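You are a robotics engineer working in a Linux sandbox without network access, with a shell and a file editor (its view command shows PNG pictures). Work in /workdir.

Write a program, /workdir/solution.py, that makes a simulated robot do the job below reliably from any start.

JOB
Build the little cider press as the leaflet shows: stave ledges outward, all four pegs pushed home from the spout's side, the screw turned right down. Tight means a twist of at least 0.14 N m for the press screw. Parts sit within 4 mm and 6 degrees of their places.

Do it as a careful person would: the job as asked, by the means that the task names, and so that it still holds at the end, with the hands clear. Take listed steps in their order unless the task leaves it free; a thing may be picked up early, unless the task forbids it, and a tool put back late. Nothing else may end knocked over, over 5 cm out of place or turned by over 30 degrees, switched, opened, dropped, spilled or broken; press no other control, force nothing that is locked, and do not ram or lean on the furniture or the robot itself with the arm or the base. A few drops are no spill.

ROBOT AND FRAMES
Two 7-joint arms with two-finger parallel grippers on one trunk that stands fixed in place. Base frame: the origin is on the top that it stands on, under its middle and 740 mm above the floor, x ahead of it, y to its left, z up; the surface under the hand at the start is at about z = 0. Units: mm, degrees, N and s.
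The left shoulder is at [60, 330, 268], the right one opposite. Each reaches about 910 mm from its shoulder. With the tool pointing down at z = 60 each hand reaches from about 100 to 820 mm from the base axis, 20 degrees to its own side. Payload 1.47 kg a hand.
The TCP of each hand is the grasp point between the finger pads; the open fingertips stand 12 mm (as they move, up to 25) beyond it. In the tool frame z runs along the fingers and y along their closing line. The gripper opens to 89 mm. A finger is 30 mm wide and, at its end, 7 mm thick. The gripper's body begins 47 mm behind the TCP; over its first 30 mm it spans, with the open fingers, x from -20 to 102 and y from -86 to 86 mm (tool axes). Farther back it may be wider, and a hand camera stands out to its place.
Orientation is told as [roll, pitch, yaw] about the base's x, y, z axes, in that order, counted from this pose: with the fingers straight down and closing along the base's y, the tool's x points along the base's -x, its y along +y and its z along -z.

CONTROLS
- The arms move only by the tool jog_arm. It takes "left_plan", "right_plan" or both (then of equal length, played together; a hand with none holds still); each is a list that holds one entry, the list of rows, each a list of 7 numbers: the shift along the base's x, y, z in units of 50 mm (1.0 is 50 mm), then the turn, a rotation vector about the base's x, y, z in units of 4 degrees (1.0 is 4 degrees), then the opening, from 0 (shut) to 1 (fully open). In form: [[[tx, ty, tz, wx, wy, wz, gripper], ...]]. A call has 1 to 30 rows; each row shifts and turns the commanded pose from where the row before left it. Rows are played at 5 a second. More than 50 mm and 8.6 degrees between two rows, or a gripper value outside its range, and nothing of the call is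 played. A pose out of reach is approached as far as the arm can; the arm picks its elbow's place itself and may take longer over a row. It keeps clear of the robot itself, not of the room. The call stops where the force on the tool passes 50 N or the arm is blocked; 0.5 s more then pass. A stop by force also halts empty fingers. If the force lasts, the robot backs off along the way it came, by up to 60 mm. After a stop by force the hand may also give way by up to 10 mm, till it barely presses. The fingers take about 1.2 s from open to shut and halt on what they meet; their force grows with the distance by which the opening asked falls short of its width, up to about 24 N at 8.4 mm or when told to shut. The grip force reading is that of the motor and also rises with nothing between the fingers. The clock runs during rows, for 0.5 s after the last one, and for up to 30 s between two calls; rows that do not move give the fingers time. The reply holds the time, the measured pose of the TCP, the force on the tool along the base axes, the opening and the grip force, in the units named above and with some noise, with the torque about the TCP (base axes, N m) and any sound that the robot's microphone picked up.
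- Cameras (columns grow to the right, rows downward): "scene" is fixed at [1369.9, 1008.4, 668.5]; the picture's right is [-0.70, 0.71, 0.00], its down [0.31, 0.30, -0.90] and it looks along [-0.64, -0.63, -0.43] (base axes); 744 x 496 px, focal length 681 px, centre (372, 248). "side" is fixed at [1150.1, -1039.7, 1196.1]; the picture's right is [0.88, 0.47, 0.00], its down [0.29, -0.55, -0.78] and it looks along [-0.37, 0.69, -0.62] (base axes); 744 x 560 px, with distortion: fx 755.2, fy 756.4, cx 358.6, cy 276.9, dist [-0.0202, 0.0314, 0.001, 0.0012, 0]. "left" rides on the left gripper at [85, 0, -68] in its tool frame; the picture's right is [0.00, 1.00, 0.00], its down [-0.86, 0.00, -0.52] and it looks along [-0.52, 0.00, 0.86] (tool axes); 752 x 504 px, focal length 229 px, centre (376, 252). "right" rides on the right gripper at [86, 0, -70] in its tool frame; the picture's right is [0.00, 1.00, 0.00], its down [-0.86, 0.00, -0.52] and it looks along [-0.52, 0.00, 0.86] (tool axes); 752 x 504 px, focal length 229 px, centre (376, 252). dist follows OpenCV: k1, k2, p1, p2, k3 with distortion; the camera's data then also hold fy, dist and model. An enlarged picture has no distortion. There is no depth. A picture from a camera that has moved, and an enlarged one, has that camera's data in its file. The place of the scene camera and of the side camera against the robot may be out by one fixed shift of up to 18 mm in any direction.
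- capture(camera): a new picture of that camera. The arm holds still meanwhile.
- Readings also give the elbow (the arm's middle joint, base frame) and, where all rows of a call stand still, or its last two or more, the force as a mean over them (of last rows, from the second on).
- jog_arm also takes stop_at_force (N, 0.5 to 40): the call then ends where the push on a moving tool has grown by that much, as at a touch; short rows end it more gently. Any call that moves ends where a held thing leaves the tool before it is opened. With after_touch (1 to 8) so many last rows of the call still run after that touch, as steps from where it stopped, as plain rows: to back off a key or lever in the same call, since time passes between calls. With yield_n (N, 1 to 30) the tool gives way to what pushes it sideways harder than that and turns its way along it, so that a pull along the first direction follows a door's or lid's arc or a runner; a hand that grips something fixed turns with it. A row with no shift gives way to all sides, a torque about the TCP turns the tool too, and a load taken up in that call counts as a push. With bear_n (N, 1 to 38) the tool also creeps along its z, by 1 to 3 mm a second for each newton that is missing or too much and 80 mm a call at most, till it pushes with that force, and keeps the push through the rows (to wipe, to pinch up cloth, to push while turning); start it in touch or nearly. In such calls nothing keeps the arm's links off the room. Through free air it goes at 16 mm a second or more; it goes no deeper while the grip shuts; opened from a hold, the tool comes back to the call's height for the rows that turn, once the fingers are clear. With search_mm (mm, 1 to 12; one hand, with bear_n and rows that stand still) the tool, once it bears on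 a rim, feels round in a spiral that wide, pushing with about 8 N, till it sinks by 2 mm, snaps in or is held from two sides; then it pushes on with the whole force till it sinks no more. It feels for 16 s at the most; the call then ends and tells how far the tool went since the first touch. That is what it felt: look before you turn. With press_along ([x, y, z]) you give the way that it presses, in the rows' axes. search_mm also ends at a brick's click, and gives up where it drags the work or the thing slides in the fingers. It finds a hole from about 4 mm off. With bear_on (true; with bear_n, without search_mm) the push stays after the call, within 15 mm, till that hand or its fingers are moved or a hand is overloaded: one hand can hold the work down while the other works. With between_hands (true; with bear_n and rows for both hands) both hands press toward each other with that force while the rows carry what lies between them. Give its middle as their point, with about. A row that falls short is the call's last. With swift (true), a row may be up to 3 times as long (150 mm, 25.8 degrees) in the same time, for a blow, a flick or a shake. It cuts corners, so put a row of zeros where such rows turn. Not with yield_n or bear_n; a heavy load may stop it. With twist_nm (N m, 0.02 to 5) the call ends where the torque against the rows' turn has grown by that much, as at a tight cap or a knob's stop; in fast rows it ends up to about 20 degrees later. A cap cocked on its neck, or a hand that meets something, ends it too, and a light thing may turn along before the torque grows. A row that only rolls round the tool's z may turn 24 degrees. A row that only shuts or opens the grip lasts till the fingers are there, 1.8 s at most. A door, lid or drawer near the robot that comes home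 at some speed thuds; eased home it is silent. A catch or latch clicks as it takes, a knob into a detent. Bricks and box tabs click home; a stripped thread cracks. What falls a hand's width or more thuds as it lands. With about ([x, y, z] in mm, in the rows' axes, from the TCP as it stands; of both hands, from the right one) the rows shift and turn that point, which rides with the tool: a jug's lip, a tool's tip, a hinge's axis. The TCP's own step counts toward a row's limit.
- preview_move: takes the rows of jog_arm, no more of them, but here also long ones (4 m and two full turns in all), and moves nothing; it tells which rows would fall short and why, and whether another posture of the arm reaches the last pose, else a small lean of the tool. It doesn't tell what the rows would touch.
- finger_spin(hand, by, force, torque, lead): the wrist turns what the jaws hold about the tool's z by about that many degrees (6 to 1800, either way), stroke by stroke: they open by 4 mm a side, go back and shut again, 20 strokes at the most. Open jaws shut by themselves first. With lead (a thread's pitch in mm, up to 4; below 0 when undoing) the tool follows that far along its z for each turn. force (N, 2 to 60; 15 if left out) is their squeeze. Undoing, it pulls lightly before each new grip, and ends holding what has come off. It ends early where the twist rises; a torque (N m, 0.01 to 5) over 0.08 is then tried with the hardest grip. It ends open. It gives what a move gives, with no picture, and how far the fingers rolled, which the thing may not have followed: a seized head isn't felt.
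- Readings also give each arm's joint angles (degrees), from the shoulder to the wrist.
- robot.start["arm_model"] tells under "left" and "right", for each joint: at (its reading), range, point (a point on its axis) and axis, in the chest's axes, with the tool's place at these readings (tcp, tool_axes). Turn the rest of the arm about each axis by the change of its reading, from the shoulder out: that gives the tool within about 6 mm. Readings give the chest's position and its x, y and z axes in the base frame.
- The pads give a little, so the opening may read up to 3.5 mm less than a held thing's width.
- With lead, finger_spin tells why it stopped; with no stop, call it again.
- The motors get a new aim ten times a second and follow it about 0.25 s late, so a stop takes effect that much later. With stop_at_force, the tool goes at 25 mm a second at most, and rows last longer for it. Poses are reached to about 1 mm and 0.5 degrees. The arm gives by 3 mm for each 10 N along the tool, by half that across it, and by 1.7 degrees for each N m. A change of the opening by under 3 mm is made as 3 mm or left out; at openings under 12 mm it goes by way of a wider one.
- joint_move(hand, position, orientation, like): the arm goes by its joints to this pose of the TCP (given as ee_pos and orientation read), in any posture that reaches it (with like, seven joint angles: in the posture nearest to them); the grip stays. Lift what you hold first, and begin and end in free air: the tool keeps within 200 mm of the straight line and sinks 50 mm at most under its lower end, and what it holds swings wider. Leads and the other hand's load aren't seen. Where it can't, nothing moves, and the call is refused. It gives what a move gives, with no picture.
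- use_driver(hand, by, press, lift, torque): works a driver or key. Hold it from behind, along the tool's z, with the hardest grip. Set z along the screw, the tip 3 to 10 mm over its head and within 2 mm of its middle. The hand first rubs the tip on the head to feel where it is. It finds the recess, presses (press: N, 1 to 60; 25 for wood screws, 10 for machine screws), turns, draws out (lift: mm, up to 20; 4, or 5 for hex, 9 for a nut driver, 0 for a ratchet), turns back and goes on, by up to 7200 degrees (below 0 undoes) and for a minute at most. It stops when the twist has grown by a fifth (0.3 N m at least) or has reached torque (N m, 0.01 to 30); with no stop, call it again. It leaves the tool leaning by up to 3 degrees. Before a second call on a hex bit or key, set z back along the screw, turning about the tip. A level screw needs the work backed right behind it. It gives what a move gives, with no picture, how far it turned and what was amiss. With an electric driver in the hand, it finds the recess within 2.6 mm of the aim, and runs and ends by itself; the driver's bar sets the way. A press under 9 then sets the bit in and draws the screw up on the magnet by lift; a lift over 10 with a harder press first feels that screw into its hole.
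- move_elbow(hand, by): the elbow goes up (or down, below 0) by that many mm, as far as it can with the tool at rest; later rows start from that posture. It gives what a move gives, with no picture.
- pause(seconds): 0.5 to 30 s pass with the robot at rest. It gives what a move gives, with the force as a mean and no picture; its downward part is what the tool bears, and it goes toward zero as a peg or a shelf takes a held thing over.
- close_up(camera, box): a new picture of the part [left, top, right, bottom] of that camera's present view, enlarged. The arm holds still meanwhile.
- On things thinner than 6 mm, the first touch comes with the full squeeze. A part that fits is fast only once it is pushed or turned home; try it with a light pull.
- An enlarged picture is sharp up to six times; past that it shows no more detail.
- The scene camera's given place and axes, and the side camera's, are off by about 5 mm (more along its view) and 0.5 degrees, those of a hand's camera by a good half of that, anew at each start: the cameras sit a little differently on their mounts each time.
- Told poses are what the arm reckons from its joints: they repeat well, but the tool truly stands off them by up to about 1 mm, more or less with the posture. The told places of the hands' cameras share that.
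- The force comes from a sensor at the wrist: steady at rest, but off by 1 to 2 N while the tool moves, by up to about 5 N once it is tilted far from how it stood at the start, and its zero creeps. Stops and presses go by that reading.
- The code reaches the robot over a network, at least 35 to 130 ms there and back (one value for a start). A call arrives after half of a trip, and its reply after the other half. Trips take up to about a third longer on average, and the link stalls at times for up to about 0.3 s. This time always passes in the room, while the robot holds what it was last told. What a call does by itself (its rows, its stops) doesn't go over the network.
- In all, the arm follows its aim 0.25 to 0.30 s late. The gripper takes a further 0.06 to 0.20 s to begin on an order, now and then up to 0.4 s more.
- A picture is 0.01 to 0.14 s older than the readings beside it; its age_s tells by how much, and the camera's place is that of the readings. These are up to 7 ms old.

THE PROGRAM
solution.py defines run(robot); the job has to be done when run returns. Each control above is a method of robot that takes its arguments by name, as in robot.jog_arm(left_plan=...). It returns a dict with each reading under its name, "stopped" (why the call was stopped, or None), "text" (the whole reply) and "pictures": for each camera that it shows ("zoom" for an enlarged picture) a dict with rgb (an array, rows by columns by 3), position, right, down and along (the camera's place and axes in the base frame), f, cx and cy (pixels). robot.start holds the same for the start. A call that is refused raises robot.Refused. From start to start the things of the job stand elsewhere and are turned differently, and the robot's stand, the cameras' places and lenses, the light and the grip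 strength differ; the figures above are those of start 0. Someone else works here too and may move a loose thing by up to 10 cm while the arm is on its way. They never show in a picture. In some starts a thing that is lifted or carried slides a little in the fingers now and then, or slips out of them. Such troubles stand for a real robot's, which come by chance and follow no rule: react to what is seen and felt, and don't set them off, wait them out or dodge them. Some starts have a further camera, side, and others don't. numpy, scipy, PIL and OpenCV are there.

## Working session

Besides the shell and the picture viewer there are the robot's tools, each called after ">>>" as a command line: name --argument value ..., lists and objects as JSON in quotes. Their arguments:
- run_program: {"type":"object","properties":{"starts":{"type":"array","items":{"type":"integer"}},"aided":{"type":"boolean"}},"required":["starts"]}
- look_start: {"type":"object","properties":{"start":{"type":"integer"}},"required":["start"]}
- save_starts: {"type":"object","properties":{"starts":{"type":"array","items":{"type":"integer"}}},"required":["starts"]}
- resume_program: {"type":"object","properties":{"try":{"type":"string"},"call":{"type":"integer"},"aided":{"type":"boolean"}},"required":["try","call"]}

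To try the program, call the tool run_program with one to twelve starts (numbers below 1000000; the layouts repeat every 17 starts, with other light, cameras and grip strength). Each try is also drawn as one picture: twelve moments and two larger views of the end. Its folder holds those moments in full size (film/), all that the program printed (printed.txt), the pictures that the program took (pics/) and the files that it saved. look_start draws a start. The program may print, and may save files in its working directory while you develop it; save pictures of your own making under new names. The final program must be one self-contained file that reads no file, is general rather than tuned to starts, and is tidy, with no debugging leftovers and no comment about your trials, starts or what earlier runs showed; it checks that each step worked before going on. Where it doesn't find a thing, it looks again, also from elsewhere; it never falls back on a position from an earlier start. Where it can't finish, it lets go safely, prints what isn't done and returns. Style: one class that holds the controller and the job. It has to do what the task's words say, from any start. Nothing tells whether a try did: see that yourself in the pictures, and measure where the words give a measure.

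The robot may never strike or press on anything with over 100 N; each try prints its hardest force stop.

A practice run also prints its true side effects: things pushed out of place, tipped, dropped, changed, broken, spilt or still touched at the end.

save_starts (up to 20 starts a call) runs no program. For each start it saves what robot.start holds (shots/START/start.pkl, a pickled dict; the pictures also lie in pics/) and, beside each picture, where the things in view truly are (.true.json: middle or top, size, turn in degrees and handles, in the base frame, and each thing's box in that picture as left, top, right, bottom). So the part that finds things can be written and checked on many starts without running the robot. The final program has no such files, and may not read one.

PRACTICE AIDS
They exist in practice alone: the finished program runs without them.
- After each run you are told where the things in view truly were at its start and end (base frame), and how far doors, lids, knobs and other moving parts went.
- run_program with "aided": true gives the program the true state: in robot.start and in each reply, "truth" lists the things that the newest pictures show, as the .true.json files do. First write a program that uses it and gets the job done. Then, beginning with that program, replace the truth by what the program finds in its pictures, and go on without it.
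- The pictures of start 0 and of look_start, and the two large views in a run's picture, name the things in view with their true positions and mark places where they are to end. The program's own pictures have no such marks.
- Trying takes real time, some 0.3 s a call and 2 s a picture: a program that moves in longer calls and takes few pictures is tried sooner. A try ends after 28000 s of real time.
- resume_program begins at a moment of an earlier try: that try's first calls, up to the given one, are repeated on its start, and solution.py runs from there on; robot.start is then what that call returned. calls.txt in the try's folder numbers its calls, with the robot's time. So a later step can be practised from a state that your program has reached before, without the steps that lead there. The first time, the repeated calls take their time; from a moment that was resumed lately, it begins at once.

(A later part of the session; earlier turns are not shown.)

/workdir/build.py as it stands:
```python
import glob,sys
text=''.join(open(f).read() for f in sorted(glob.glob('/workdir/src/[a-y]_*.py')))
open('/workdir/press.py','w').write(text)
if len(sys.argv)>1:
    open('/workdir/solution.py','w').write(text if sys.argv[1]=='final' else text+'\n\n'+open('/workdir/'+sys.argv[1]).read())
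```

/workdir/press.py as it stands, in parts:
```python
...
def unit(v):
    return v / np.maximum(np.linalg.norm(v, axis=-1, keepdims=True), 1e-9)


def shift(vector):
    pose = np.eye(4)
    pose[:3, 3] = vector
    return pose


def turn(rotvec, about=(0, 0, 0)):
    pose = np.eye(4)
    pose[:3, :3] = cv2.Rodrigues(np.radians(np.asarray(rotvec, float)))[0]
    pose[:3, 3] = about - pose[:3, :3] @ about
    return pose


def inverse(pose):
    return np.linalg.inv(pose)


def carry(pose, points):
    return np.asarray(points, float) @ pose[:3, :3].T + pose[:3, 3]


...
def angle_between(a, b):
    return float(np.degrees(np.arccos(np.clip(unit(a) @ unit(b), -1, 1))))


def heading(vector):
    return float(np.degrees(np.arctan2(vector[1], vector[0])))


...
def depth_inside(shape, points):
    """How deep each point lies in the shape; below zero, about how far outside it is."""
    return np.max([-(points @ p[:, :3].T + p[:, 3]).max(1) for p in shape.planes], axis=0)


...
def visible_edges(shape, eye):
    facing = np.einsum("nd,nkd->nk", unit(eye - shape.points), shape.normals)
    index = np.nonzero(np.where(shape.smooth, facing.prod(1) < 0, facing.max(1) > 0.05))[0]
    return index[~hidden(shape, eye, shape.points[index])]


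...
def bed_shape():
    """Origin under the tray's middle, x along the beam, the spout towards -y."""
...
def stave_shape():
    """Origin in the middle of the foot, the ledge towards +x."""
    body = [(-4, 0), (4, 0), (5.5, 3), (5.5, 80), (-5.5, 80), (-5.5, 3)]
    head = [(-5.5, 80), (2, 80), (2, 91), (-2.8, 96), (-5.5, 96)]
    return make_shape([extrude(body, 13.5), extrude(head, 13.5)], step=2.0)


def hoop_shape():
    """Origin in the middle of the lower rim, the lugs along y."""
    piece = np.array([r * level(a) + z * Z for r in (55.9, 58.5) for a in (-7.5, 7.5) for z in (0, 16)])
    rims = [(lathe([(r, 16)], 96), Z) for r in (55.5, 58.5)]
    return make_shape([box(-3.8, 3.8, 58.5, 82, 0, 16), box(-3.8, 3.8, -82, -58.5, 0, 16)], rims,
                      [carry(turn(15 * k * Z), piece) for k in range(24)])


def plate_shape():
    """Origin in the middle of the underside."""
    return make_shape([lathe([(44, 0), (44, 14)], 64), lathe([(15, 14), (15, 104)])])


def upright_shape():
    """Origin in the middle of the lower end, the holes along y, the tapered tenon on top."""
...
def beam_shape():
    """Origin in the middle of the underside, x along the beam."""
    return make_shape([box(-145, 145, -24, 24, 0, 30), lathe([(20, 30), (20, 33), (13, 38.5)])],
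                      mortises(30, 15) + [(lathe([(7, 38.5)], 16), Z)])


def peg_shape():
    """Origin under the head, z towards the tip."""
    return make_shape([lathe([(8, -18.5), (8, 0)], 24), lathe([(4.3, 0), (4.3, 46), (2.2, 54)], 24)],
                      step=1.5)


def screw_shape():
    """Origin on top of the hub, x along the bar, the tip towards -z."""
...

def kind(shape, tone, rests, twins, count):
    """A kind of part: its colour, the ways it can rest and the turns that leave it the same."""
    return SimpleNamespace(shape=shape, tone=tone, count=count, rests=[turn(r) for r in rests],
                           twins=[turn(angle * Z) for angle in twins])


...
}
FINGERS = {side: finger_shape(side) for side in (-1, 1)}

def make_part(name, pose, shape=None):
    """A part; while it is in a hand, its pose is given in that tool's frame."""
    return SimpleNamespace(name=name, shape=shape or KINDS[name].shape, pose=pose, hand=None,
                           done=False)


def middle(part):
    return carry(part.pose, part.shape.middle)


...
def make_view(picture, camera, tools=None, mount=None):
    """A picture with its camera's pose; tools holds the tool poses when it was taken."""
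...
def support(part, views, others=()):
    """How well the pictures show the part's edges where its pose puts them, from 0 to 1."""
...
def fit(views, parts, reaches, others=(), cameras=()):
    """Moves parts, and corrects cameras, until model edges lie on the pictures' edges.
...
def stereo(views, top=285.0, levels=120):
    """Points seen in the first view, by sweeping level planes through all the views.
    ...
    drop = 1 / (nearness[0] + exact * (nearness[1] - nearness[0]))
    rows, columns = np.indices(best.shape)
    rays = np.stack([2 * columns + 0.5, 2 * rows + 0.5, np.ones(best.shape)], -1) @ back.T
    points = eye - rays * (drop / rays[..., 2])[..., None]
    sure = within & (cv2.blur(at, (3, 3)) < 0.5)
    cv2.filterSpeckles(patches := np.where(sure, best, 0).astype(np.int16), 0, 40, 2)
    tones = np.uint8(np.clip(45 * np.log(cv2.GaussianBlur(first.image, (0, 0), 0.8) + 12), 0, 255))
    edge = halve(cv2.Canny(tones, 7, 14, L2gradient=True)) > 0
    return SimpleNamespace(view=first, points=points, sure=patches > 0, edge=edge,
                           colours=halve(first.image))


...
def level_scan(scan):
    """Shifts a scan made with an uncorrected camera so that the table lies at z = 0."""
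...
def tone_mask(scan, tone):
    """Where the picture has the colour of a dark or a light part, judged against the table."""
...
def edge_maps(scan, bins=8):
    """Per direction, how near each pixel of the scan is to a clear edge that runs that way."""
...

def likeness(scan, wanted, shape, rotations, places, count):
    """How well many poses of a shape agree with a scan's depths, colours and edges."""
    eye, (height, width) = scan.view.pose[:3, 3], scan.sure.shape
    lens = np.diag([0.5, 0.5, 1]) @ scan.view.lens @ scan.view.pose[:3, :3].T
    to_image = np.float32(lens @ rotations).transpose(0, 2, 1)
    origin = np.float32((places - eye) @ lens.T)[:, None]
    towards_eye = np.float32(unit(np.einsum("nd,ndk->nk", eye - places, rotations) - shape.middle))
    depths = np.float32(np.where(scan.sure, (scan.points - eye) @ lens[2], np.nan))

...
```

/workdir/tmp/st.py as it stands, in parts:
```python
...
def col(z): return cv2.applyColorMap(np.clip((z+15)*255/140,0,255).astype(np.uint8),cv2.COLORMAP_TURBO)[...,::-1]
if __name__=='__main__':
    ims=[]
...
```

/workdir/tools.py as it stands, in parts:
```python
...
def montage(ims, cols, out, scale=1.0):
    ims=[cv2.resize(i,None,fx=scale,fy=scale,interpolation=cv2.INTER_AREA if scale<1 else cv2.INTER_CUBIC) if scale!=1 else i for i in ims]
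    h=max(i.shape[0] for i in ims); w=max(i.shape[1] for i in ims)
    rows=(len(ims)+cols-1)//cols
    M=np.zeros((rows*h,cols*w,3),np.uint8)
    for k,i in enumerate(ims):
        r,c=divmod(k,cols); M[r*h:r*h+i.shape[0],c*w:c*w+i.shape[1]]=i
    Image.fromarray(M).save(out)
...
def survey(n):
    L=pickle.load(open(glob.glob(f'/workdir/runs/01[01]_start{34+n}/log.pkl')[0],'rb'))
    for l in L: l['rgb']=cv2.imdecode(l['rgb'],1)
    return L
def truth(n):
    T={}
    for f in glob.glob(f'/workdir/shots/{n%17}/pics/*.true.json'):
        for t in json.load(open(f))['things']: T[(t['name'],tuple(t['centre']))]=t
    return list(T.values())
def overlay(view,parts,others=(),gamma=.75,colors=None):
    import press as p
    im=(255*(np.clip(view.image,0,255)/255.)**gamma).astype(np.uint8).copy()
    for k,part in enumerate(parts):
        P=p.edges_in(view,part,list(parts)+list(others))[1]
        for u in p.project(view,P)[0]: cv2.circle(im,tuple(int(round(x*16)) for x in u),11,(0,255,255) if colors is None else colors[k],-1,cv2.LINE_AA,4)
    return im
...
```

View /workdir/tmp/m1.png

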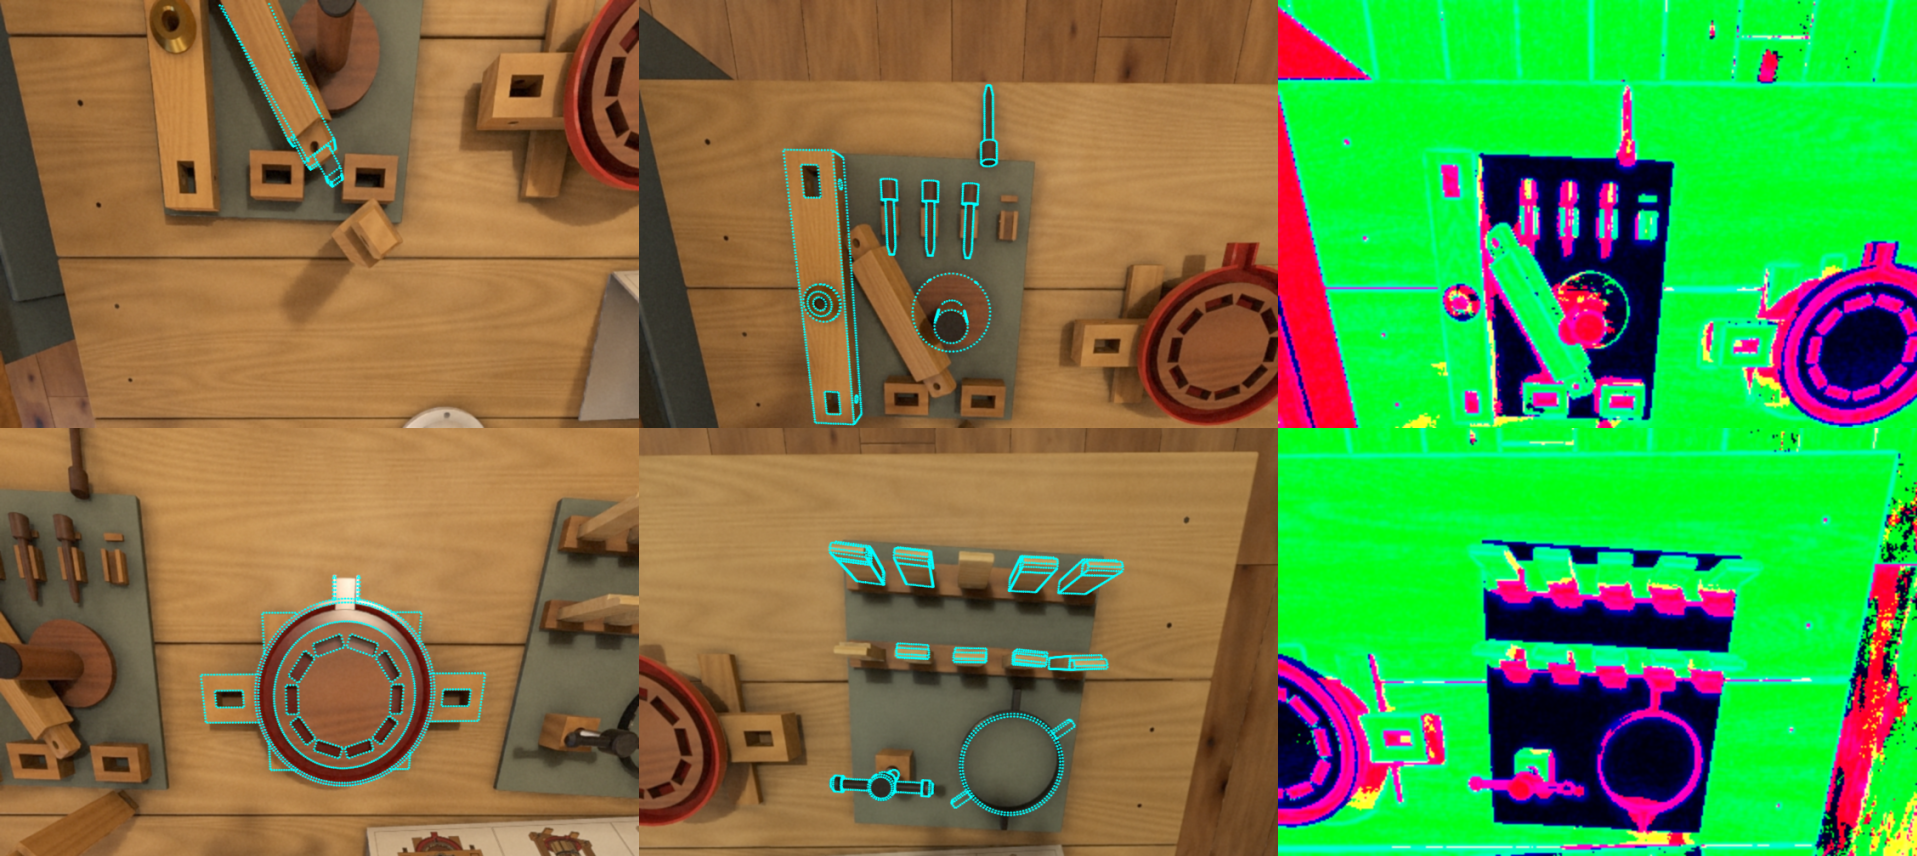

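```bash
cd /workdir; python - <<'E'
import re
s=open('src/a_geometry.py').read()
a=s.index('def kind('); b=s.index('FINGERS =')
s=s[:a]+'''def kind(shape, tone, rests, twins, lookalikes):
    """A kind of part: its colour, how it can rest, and the turns about its own middle that
    leave it the same (twins) or nearly so (lookalikes)."""
    axis_point = shape.middle * Z
    return SimpleNamespace(shape=shape, tone=tone, rests=[turn(rest) for rest in rests],
                           twins=[turn(angle * Z) for angle in twins],
                           lookalikes=[turn(rotvec, axis_point) for rotvec in lookalikes])


STANDING, ON_FACE, ON_BACK, ON_SIDE = 0 * Z, 90 * Y, -90 * Y, 90 * X
KINDS = {
    "bed": kind(bed_shape(), "any", [STANDING], [0], [36 * k * Z for k in range(1, 10)]),
    "plate": kind(plate_shape(), "any", [STANDING], range(0, 360, 15), []),
    "beam": kind(beam_shape(), "light", [STANDING], [0, 180], []),
    "upright": kind(upright_shape(), "light", [STANDING, ON_FACE, ON_SIDE], [0, 180], [90 * Z, 180 * X]),
    "stave": kind(stave_shape(), "light", [STANDING], [0], [180 * Z]),
    "hoop": kind(hoop_shape(), "dark", [STANDING], [0, 180], [10 * k * Z for k in range(1, 18)]),
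    "screw": kind(screw_shape(), "dark", [STANDING], [0, 180], []),
    "peg": kind(peg_shape(), "dark", [ON_FACE], [0], []),
}
'''+s[b:]
open('src/a_geometry.py','w').write(s)
s=open('src/c_finding.py').read()
a=s.index('def likeness')
s=s[:a]+'''def likeness(scan, wanted, shape, poses, count):
    """How well many poses of a shape agree with a scan's depths, colours and edges."""
    eye, (height, width) = scan.view.pose[:3, 3], scan.sure.shape
    rotations, places = poses[:, :3, :3], poses[:, :3, 3]
    lens = np.diag([0.5, 0.5, 1]) @ scan.view.lens @ scan.view.pose[:3, :3].T
    to_image = np.float32(lens @ rotations).transpose(0, 2, 1)
    origin = np.float32((places - eye) @ lens.T)[:, None]
    towards_eye = np.float32(unit(np.einsum("nd,ndk->nk", eye - places, rotations) - shape.middle))
    depths = np.float32(np.where(scan.sure, (scan.points - eye) @ lens[2], np.nan))

    def look_up(points):
        seen = np.float32(points) @ to_image + origin
        pixels = seen[..., :2] / seen[..., 2:]
        column, row = np.int32(pixels + 0.25).transpose(2, 0, 1)
        inside = (column > 0) & (column < width) & (row > 0) & (row < height)
        row, column = row * inside, column * inside
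        return pixels, (row, column), inside, depths[row, column] - seen[..., 2]

    rng = np.random.default_rng(1)
    some = rng.permutation(len(shape.skin))[:count]
    _, where, inside, behind = look_up(shape.skin[some])
    facing = np.maximum(towards_eye @ np.float32(shape.skin_normals[some]).T, 0)
    closeness = 1 / (1 + (behind / 7) ** 2)
    agrees = np.nan_to_num(np.where(behind < 0, closeness, 1.6 * closeness - 0.6), nan=0.25)
    agrees = np.where(wanted[where], agrees, np.minimum(agrees, 0) - 0.3 * ~(behind < -8))
    skin = (agrees * facing * inside).sum(1) / facing.sum(1)

    some = np.concatenate([visible_edges(shape, shape.middle + 400 * direction)
                           for direction in towards_eye[rng.choice(len(poses), 5)]])
    some = rng.permutation(np.unique(some))[:count]
    pixels, where, inside, behind = look_up(shape.points[some])
    along = look_up(shape.points[some] + shape.tangents[some])[0] - pixels
    direction = np.int32(np.arctan2(along[..., 1], along[..., 0]) * 8 / np.pi + 16.5) % 8
    facing = np.einsum("nd,mkd->knm", towards_eye, np.float32(shape.normals[some]))
    shown = np.where(shape.smooth[some], abs(facing.mean(0)) < 0.3, facing.max(0) > 0.1)
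    found = scan.edges[(direction, *where)] * np.nan_to_num(1 / (1 + (behind / 15) ** 2), nan=0.3)
    return skin + 2 * (found * shown * inside).sum(1) / (shown.sum(1) + 3)


def distinct(poses, scores, shape, spacing, limit):
    """The best poses, without those that lie near a better one."""
    order = np.argsort(-scores)
    middles = poses[:, :3, 3] + poses[:, :3, :3] @ shape.middle
    kept = []
    while len(order) and len(kept) < limit:
        kept.append(order[0])
        order = order[np.linalg.norm(middles[order] - middles[order[0]], axis=1) > spacing]
    return poses[kept], scores[kept]


def propose(scan, name, wanted, rest, rng, limit):
    """Likely poses of a part in one way of resting, by a random search that narrows down."""
    shape, lookalikes = KINDS[name].shape, KINDS[name].lookalikes
    anchors = scan.points[wanted & scan.sure & (scan.points[..., 2] > 6)]
    if len(anchors) < 20:
        return []
    tops = shape.skin[shape.skin_normals @ rest[2, :3] > 0.6]
    poses = np.tile(rest, (40000, 1, 1))
    poses[:, :3, :3] = Rotation.from_rotvec(rng.uniform(0, 7, (len(poses), 1)) * Z).as_matrix() @ rest[:3, :3]
    poses[:, :3, 3] = (rng.choice(anchors, len(poses))
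                       - np.einsum("nij,nj->ni", poses[:, :3, :3], rng.choice(tops, len(poses))))
    underside = poses[:, 2, 3] + (shape.cloud @ rest[2, :3]).min()
    poses = poses[(underside > -8) & (underside < 75)]
    if len(poses) < 20:
        return []
    scores = likeness(scan, wanted, shape, poses, 50)
    levers = np.maximum((shape.cloud @ rest[:3, :3].T).std(0), 3)
    sway = np.array([0.5, 0.5, 1]) / np.hypot(levers[:2].max(), [levers[2], levers[2], levers[:2].min()])
    spins = np.array([np.eye(4)] * (2 * len(lookalikes) + 1) + [t for t in lookalikes if t[2, 2] > 0])
    for chains, spread in ((12, 7), (10, 6), (8, 4), (6, 4), (4, 3), (3, 2), (2, 2), (2, 1.2), (1, 0.8)):
        best, _ = distinct(poses, scores, shape, 12, chains * limit)
        tries = 240 // chains
        poses = np.repeat(best, tries, axis=0) @ rng.choice(spins, len(best) * tries)
        sizes = spread * rng.uniform(0.1, 1.2, (len(poses), 1))
        middles = poses[:, :3, 3] + poses[:, :3, :3] @ shape.middle
        middles += rng.normal(size=middles.shape) * sizes * [1, 1, 0.5]
        turns = Rotation.from_rotvec(rng.normal(size=middles.shape) * sizes * sway).as_matrix()
        poses[:, :3, :3] = turns @ poses[:, :3, :3]
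        poses[:, :3, 3] = middles - poses[:, :3, :3] @ shape.middle
        poses[::tries] = best
        scores = likeness(scan, wanted, shape, poses, 400 // min(chains, 3))
        winners = scores.reshape(-1, tries).argmax(1) + np.arange(0, len(scores), tries)
        poses, scores = poses[winners], scores[winners]
    return list(zip(*distinct(poses, scores, shape, 12, limit)))


def unexplained(scan, parts):
    """Where the scan shows something other than the given parts."""
    result = np.ones(scan.sure.shape, bool)
    for part in parts:
        near = np.linalg.norm(scan.points - middle(part), axis=-1) < part.shape.radius + 5
        result[near] &= depth_inside(part.shape, carry(inverse(part.pose), scan.points[near])) < -3.5
    return result


def overlap(part, other):
    """Whether two parts would pass through each other."""
    if np.linalg.norm(middle(part) - middle(other)) > part.shape.radius + other.shape.radius:
        return False
    return any((depth_inside(a.shape, carry(inverse(a.pose) @ b.pose, b.shape.skin[::5])) > -0.5).mean() > 0.12
               for a, b in ((part, other), (other, part)))


def slack_of(part, size=1.0):
    """How far a first guess of the part's pose may be out; round parts are not spun."""
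    spin = 0 if part.name in ("peg", "plate") else 6
    return size * np.array([4, 4, 4, 4, 4, spin])


def best_lookalike(part, views, others, reaches=(1.5, 1, 0.7, 0.5)):
    """Gives the part the pose, of those that look alike, that the pictures support best."""
    choices = [make_part(part.name, part.pose @ t) for t in [np.eye(4), *KINDS[part.name].lookalikes]]
    others = [other for other in others if other is not part]
    choices = sorted(choices, key=lambda choice: -support(choice, views, others))[:3]
    for choice in choices:
        fit(views, [(choice, slack_of(choice, 0.5))], reaches, others)
    supports = [support(choice, views, others) for choice in choices]
    part.pose = choices[np.argmax(supports)].pose
    return max(supports)


def find(scans, name, count, known, rng):
    """Up to count parts of a kind that the scans show besides the known parts."""
    found = []
    views = [view for scan in scans for view in scan.views]
    for _ in range(4):
        candidates = []
        for scan in scans:
            wanted = tone_mask(scan, KINDS[name].tone) & unexplained(scan, known + found)
            for rest in KINDS[name].rests:
                candidates += propose(scan, name, wanted, rest, rng, count - len(found) + 2)
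        checked = []
        for pose, score in sorted(candidates, key=lambda c: -c[1])[:3 * (count - len(found)) + 3]:
            part = make_part(name, pose)
            if score < 0.7 or any(overlap(part, other) for other in known + found):
                continue
            fit(views, [(part, slack_of(part))], (3, 2, 1.5, 1, 0.7, 0.5), known + found)
            part.score, part.support = score, support(part, views, known + found)
            checked.append(part)
        for part in sorted(checked, key=lambda p: -p.support - 0.2 * p.score):
            if len(found) < count and not any(overlap(part, other) for other in known + found):
                part.support = best_lookalike(part, views, known + found)
                if part.support > 0.3:
                    found.append(part)
        if len(found) == count:
            break
    return found
'''
open('src/c_finding.py','w').write(s)
s=open('src/b_vision.py').read()
s=s.replace("return SimpleNamespace(view=first, points","return SimpleNamespace(view=first, views=views, points")
open('src/b_vision.py','w').write(s)
E
./p build.py; cat > tmp/ev.py <<'E'
from tools import *; import time,sys
from press import *
def eul(T): return np.round(T[:3,3],1).tolist(),np.round(Rotation.from_matrix(T[:3,:3]).as_euler('ZYX',degrees=True),1).tolist()
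def load(n):
    L=survey(n); V={}
    for l in L:
        T=shift(l['p']); T[:3,:3]=l['R']; v=make_view(l,l['cam'],{l['cam']:T}); v.gap=l['gap']; V.setdefault((l['cam'],l['tag']),[]).append(v)
    return V
def scan_of(views):
    s=stereo(views); s.edges=edge_maps(s); return s
def calibrate(V,rng):
    s=scan_of(V['left','bed']); dz=level_scan(s)
    for v in V['left','bed']+V['left','cal']: v.pose=shift(dz*Z)@v.pose
    bed=find([s],'bed',1,[],rng)[0]
    bed.pose=shift([*bed.pose[:2,3],0])@turn(heading(bed.pose[:3,0])*Z)
    M={}
    for h,tags in(('left',('bed','cal')),('right',('mat','cal'))):
        W=[v for t in tags for v in V[h,t]][2:]
        m=inverse(W[0].told)@W[0].pose
        if h=='right':
            dz=level_scan(scan_of(V['right','mat'])); m=inverse(W[0].told)@shift(dz*Z)@W[0].told
        for v in W: v.pose=v.told@m
        b=make_part('bed',bed.pose)
        fit(W,[(b,[5,5,0,0,0,3])],(4,3,3,2,1.5,1,.7,.5,.4,.3),cameras=[(W,[3,3,3,.4,.4,.4])])
        M[h]=inverse(W[0].told)@W[0].pose; M[h+'bed']=b; M[h+'sup']=support(b,W)
        for (c,t),vs in V.items():
            if c==h:
                for v in vs: v.pose=v.told@M[h]
        if h=='left': bed=b
    return bed,M
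if __name__=='__main__':
  for n in map(int,sys.argv[1:]):
    t=time.time(); V=load(n); rng=np.random.default_rng(0); bed,M=calibrate(V,rng)
    print(n,'bed',eul(bed.pose),'R-L',np.round(M['rightbed'].pose[:2,3]-bed.pose[:2,3],2),round(M['leftsup'],2),round(M['rightsup'],2),eul(M['left']),eul(M['right']))
    SL=[scan_of(V['left',t]) for t in('far','near','bed')]; SR=[scan_of(V['right','mat'])]
    known=[bed]; T=truth(n)
    for name,c,S in(('plate',1,SL),('beam',1,SL),('upright',2,SL),('peg',4,SL),('stave',10,SR),('hoop',1,SR),('screw',1,SR)):
        t0=time.time(); F=find(S,name,c,known,rng); known+=F; out=[]
        for f in F:
            ts=[t for t in T if name in t['name']]; e=''
            if ts:
                tr=min(ts,key=lambda t:np.linalg.norm(middle(f)-t['centre'])); d=np.linalg.norm(middle(f)-tr['centre'])
                if name!='peg' or d<12: e=f'd{d:.1f}'
                if name=='upright': e+=f" t{angle_between(f.pose[:3,2],Z):.0f}/{tr['tilt']}"
                if name=='stave': e+=f"y{(heading(f.pose[:3,0])-tr['yaw']+180)%360-180:.0f}"
                if name=='hoop': e+=f"y{(heading(f.pose[:3,0])-tr['yaw']+90)%180-90:.0f}"
            out.append(f'{f.score:.1f}/{f.support:.2f} {e}')
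        print('  ',name,len(F),f'{time.time()-t0:.0f}s',' | '.join(out))
    pickle.dump(([(p.name,p.pose) for p in known],M['left'],M['right']),open(f'tmp/found{n}.pkl','wb'))
    montage([overlay(s.view,known) for s in SL[:2]+SR],3,f'tmp/f{n}.png',.85)
E
./p tmp/ev.py 12 4
```

```text
12 bed ([457.9, 193.2, 0.0], [82.6, 0.0, 0.0]) R-L [0.37 0.72] 0.57 0.54 ([1.0, 0.2, 4.9], [0.0, 0.2, 0.1]) ([0.4, 3.5, -2.6], [0.2, 0.2, -0.1])
   plate 1 2s 1.5/0.57 d0.9
   beam 1 3s 1.7/0.69 
   upright 2 6s 1.2/0.61 d1.7 t0/0 | 1.4/0.71 d1.5 t86/94
   peg 4 4s 2.1/0.70 d0.7 | 2.0/0.59  | 1.8/0.59  | 1.8/0.57 
   stave 10 3s 1.5/0.52 d1.3y-1 | 1.4/0.50 d5.0y0 | 1.4/0.51 d0.9y-3 | 1.4/0.50 d2.0y-0 | 1.8/0.39 d2.4y5 | 1.3/0.49 d2.4y-1 | 1.2/0.51 d1.6y-1 | 1.5/0.33 d4.5y7 | 1.1/0.41 d6.2y-1 | 1.2/0.49 d2.5y-0
   hoop 1 1s 1.8/0.49 d3.7y0
   screw 1 1s 1.5/0.48 
4 bed ([451.7, 197.9, 0.0], [84.9, -0.0, -0.0]) R-L [-0.88  0.7 ] 0.78 0.76 ([0.6, 0.9, -3.0], [0.3, 0.1, 0.1]) ([0.6, 0.1, 1.7], [0.2, 0.1, 0.1])
   plate 1 2s 1.6/0.59 d0.6
   beam 1 2s 1.9/0.72 
   upright 2 5s 1.8/0.67 d1.3 t102/102 | 1.6/0.56 d0.9 t0/0
   peg 4 4s 2.2/0.72 d1.8 | 2.1/0.70  | 2.0/0.60  | 2.0/0.58 
   stave 10 2s 1.6/0.55 d4.0y-2 | 1.6/0.50 d1.1y-1 | 1.5/0.49 d1.7y-0 | 1.4/0.48 d3.4y0 | 1.4/0.47 d2.4y1 | 1.2/0.50 d1.6y-1 | 1.5/0.43 d5.1y-0 | 1.7/0.39 d7.3y180 | 1.8/0.37 d2.2y-6 | 1.2/0.47 d6.6y179
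   hoop 1 1s 1.7/0.42 d9.9y0
   screw 1 1s 1.3/0.44 
```

```bash
cd /workdir; cat > tmp/a.py <<'E'
import sys; sys.path.insert(0,'tmp')
from ev import *
n=4; V=load(n); F,ML,MR=pickle.load(open(f'tmp/found{n}.pkl','rb')); known=[make_part(*f) for f in F]
for (c,t),vs in V.items():
    for v in vs: v.pose=v.told@(ML if c=='left' else MR)
for p in known:
    if p.name in('stave','hoop','screw'): print(p.name,eul(p.pose))
v=V['right','mat'][0]
im=overlay(v,known)[80:500,180:620]; raw=overlay(v,[])[80:500,180:620]
montage([raw,im],2,'tmp/m1.png',2)
E
rm -f tmp/m1.png; ./p tmp/a.py
```

```text
stave ([631.2, -41.9, 14.0], [-5.7, -0.5, 0.8])
stave ([628.1, -91.9, 10.9], [-5.2, -1.2, 0.6])
stave ([543.4, -236.4, 11.6], [-4.2, -0.2, -0.1])
stave ([619.7, -192.6, 13.4], [-3.9, -0.7, -0.2])
stave ([616.2, -243.3, 12.3], [-3.4, -1.2, -1.1])
stave ([558.7, -36.4, 11.2], [-5.1, 0.2, 0.6])
stave ([563.6, -83.2, 13.3], [-4.1, -6.4, 2.9])
stave ([553.7, -200.9, 12.3], [176.0, 5.6, 8.3])
stave ([554.4, -137.6, 10.8], [-9.7, -1.9, -0.1])
stave ([622.8, -142.0, 16.5], [175.4, -0.1, -0.3])
hoop ([426.9, -204.3, 0.2], [67.2, -3.9, -4.1])
screw ([439.4, -54.0, 117.7], [85.9, 1.5, 0.2])
```

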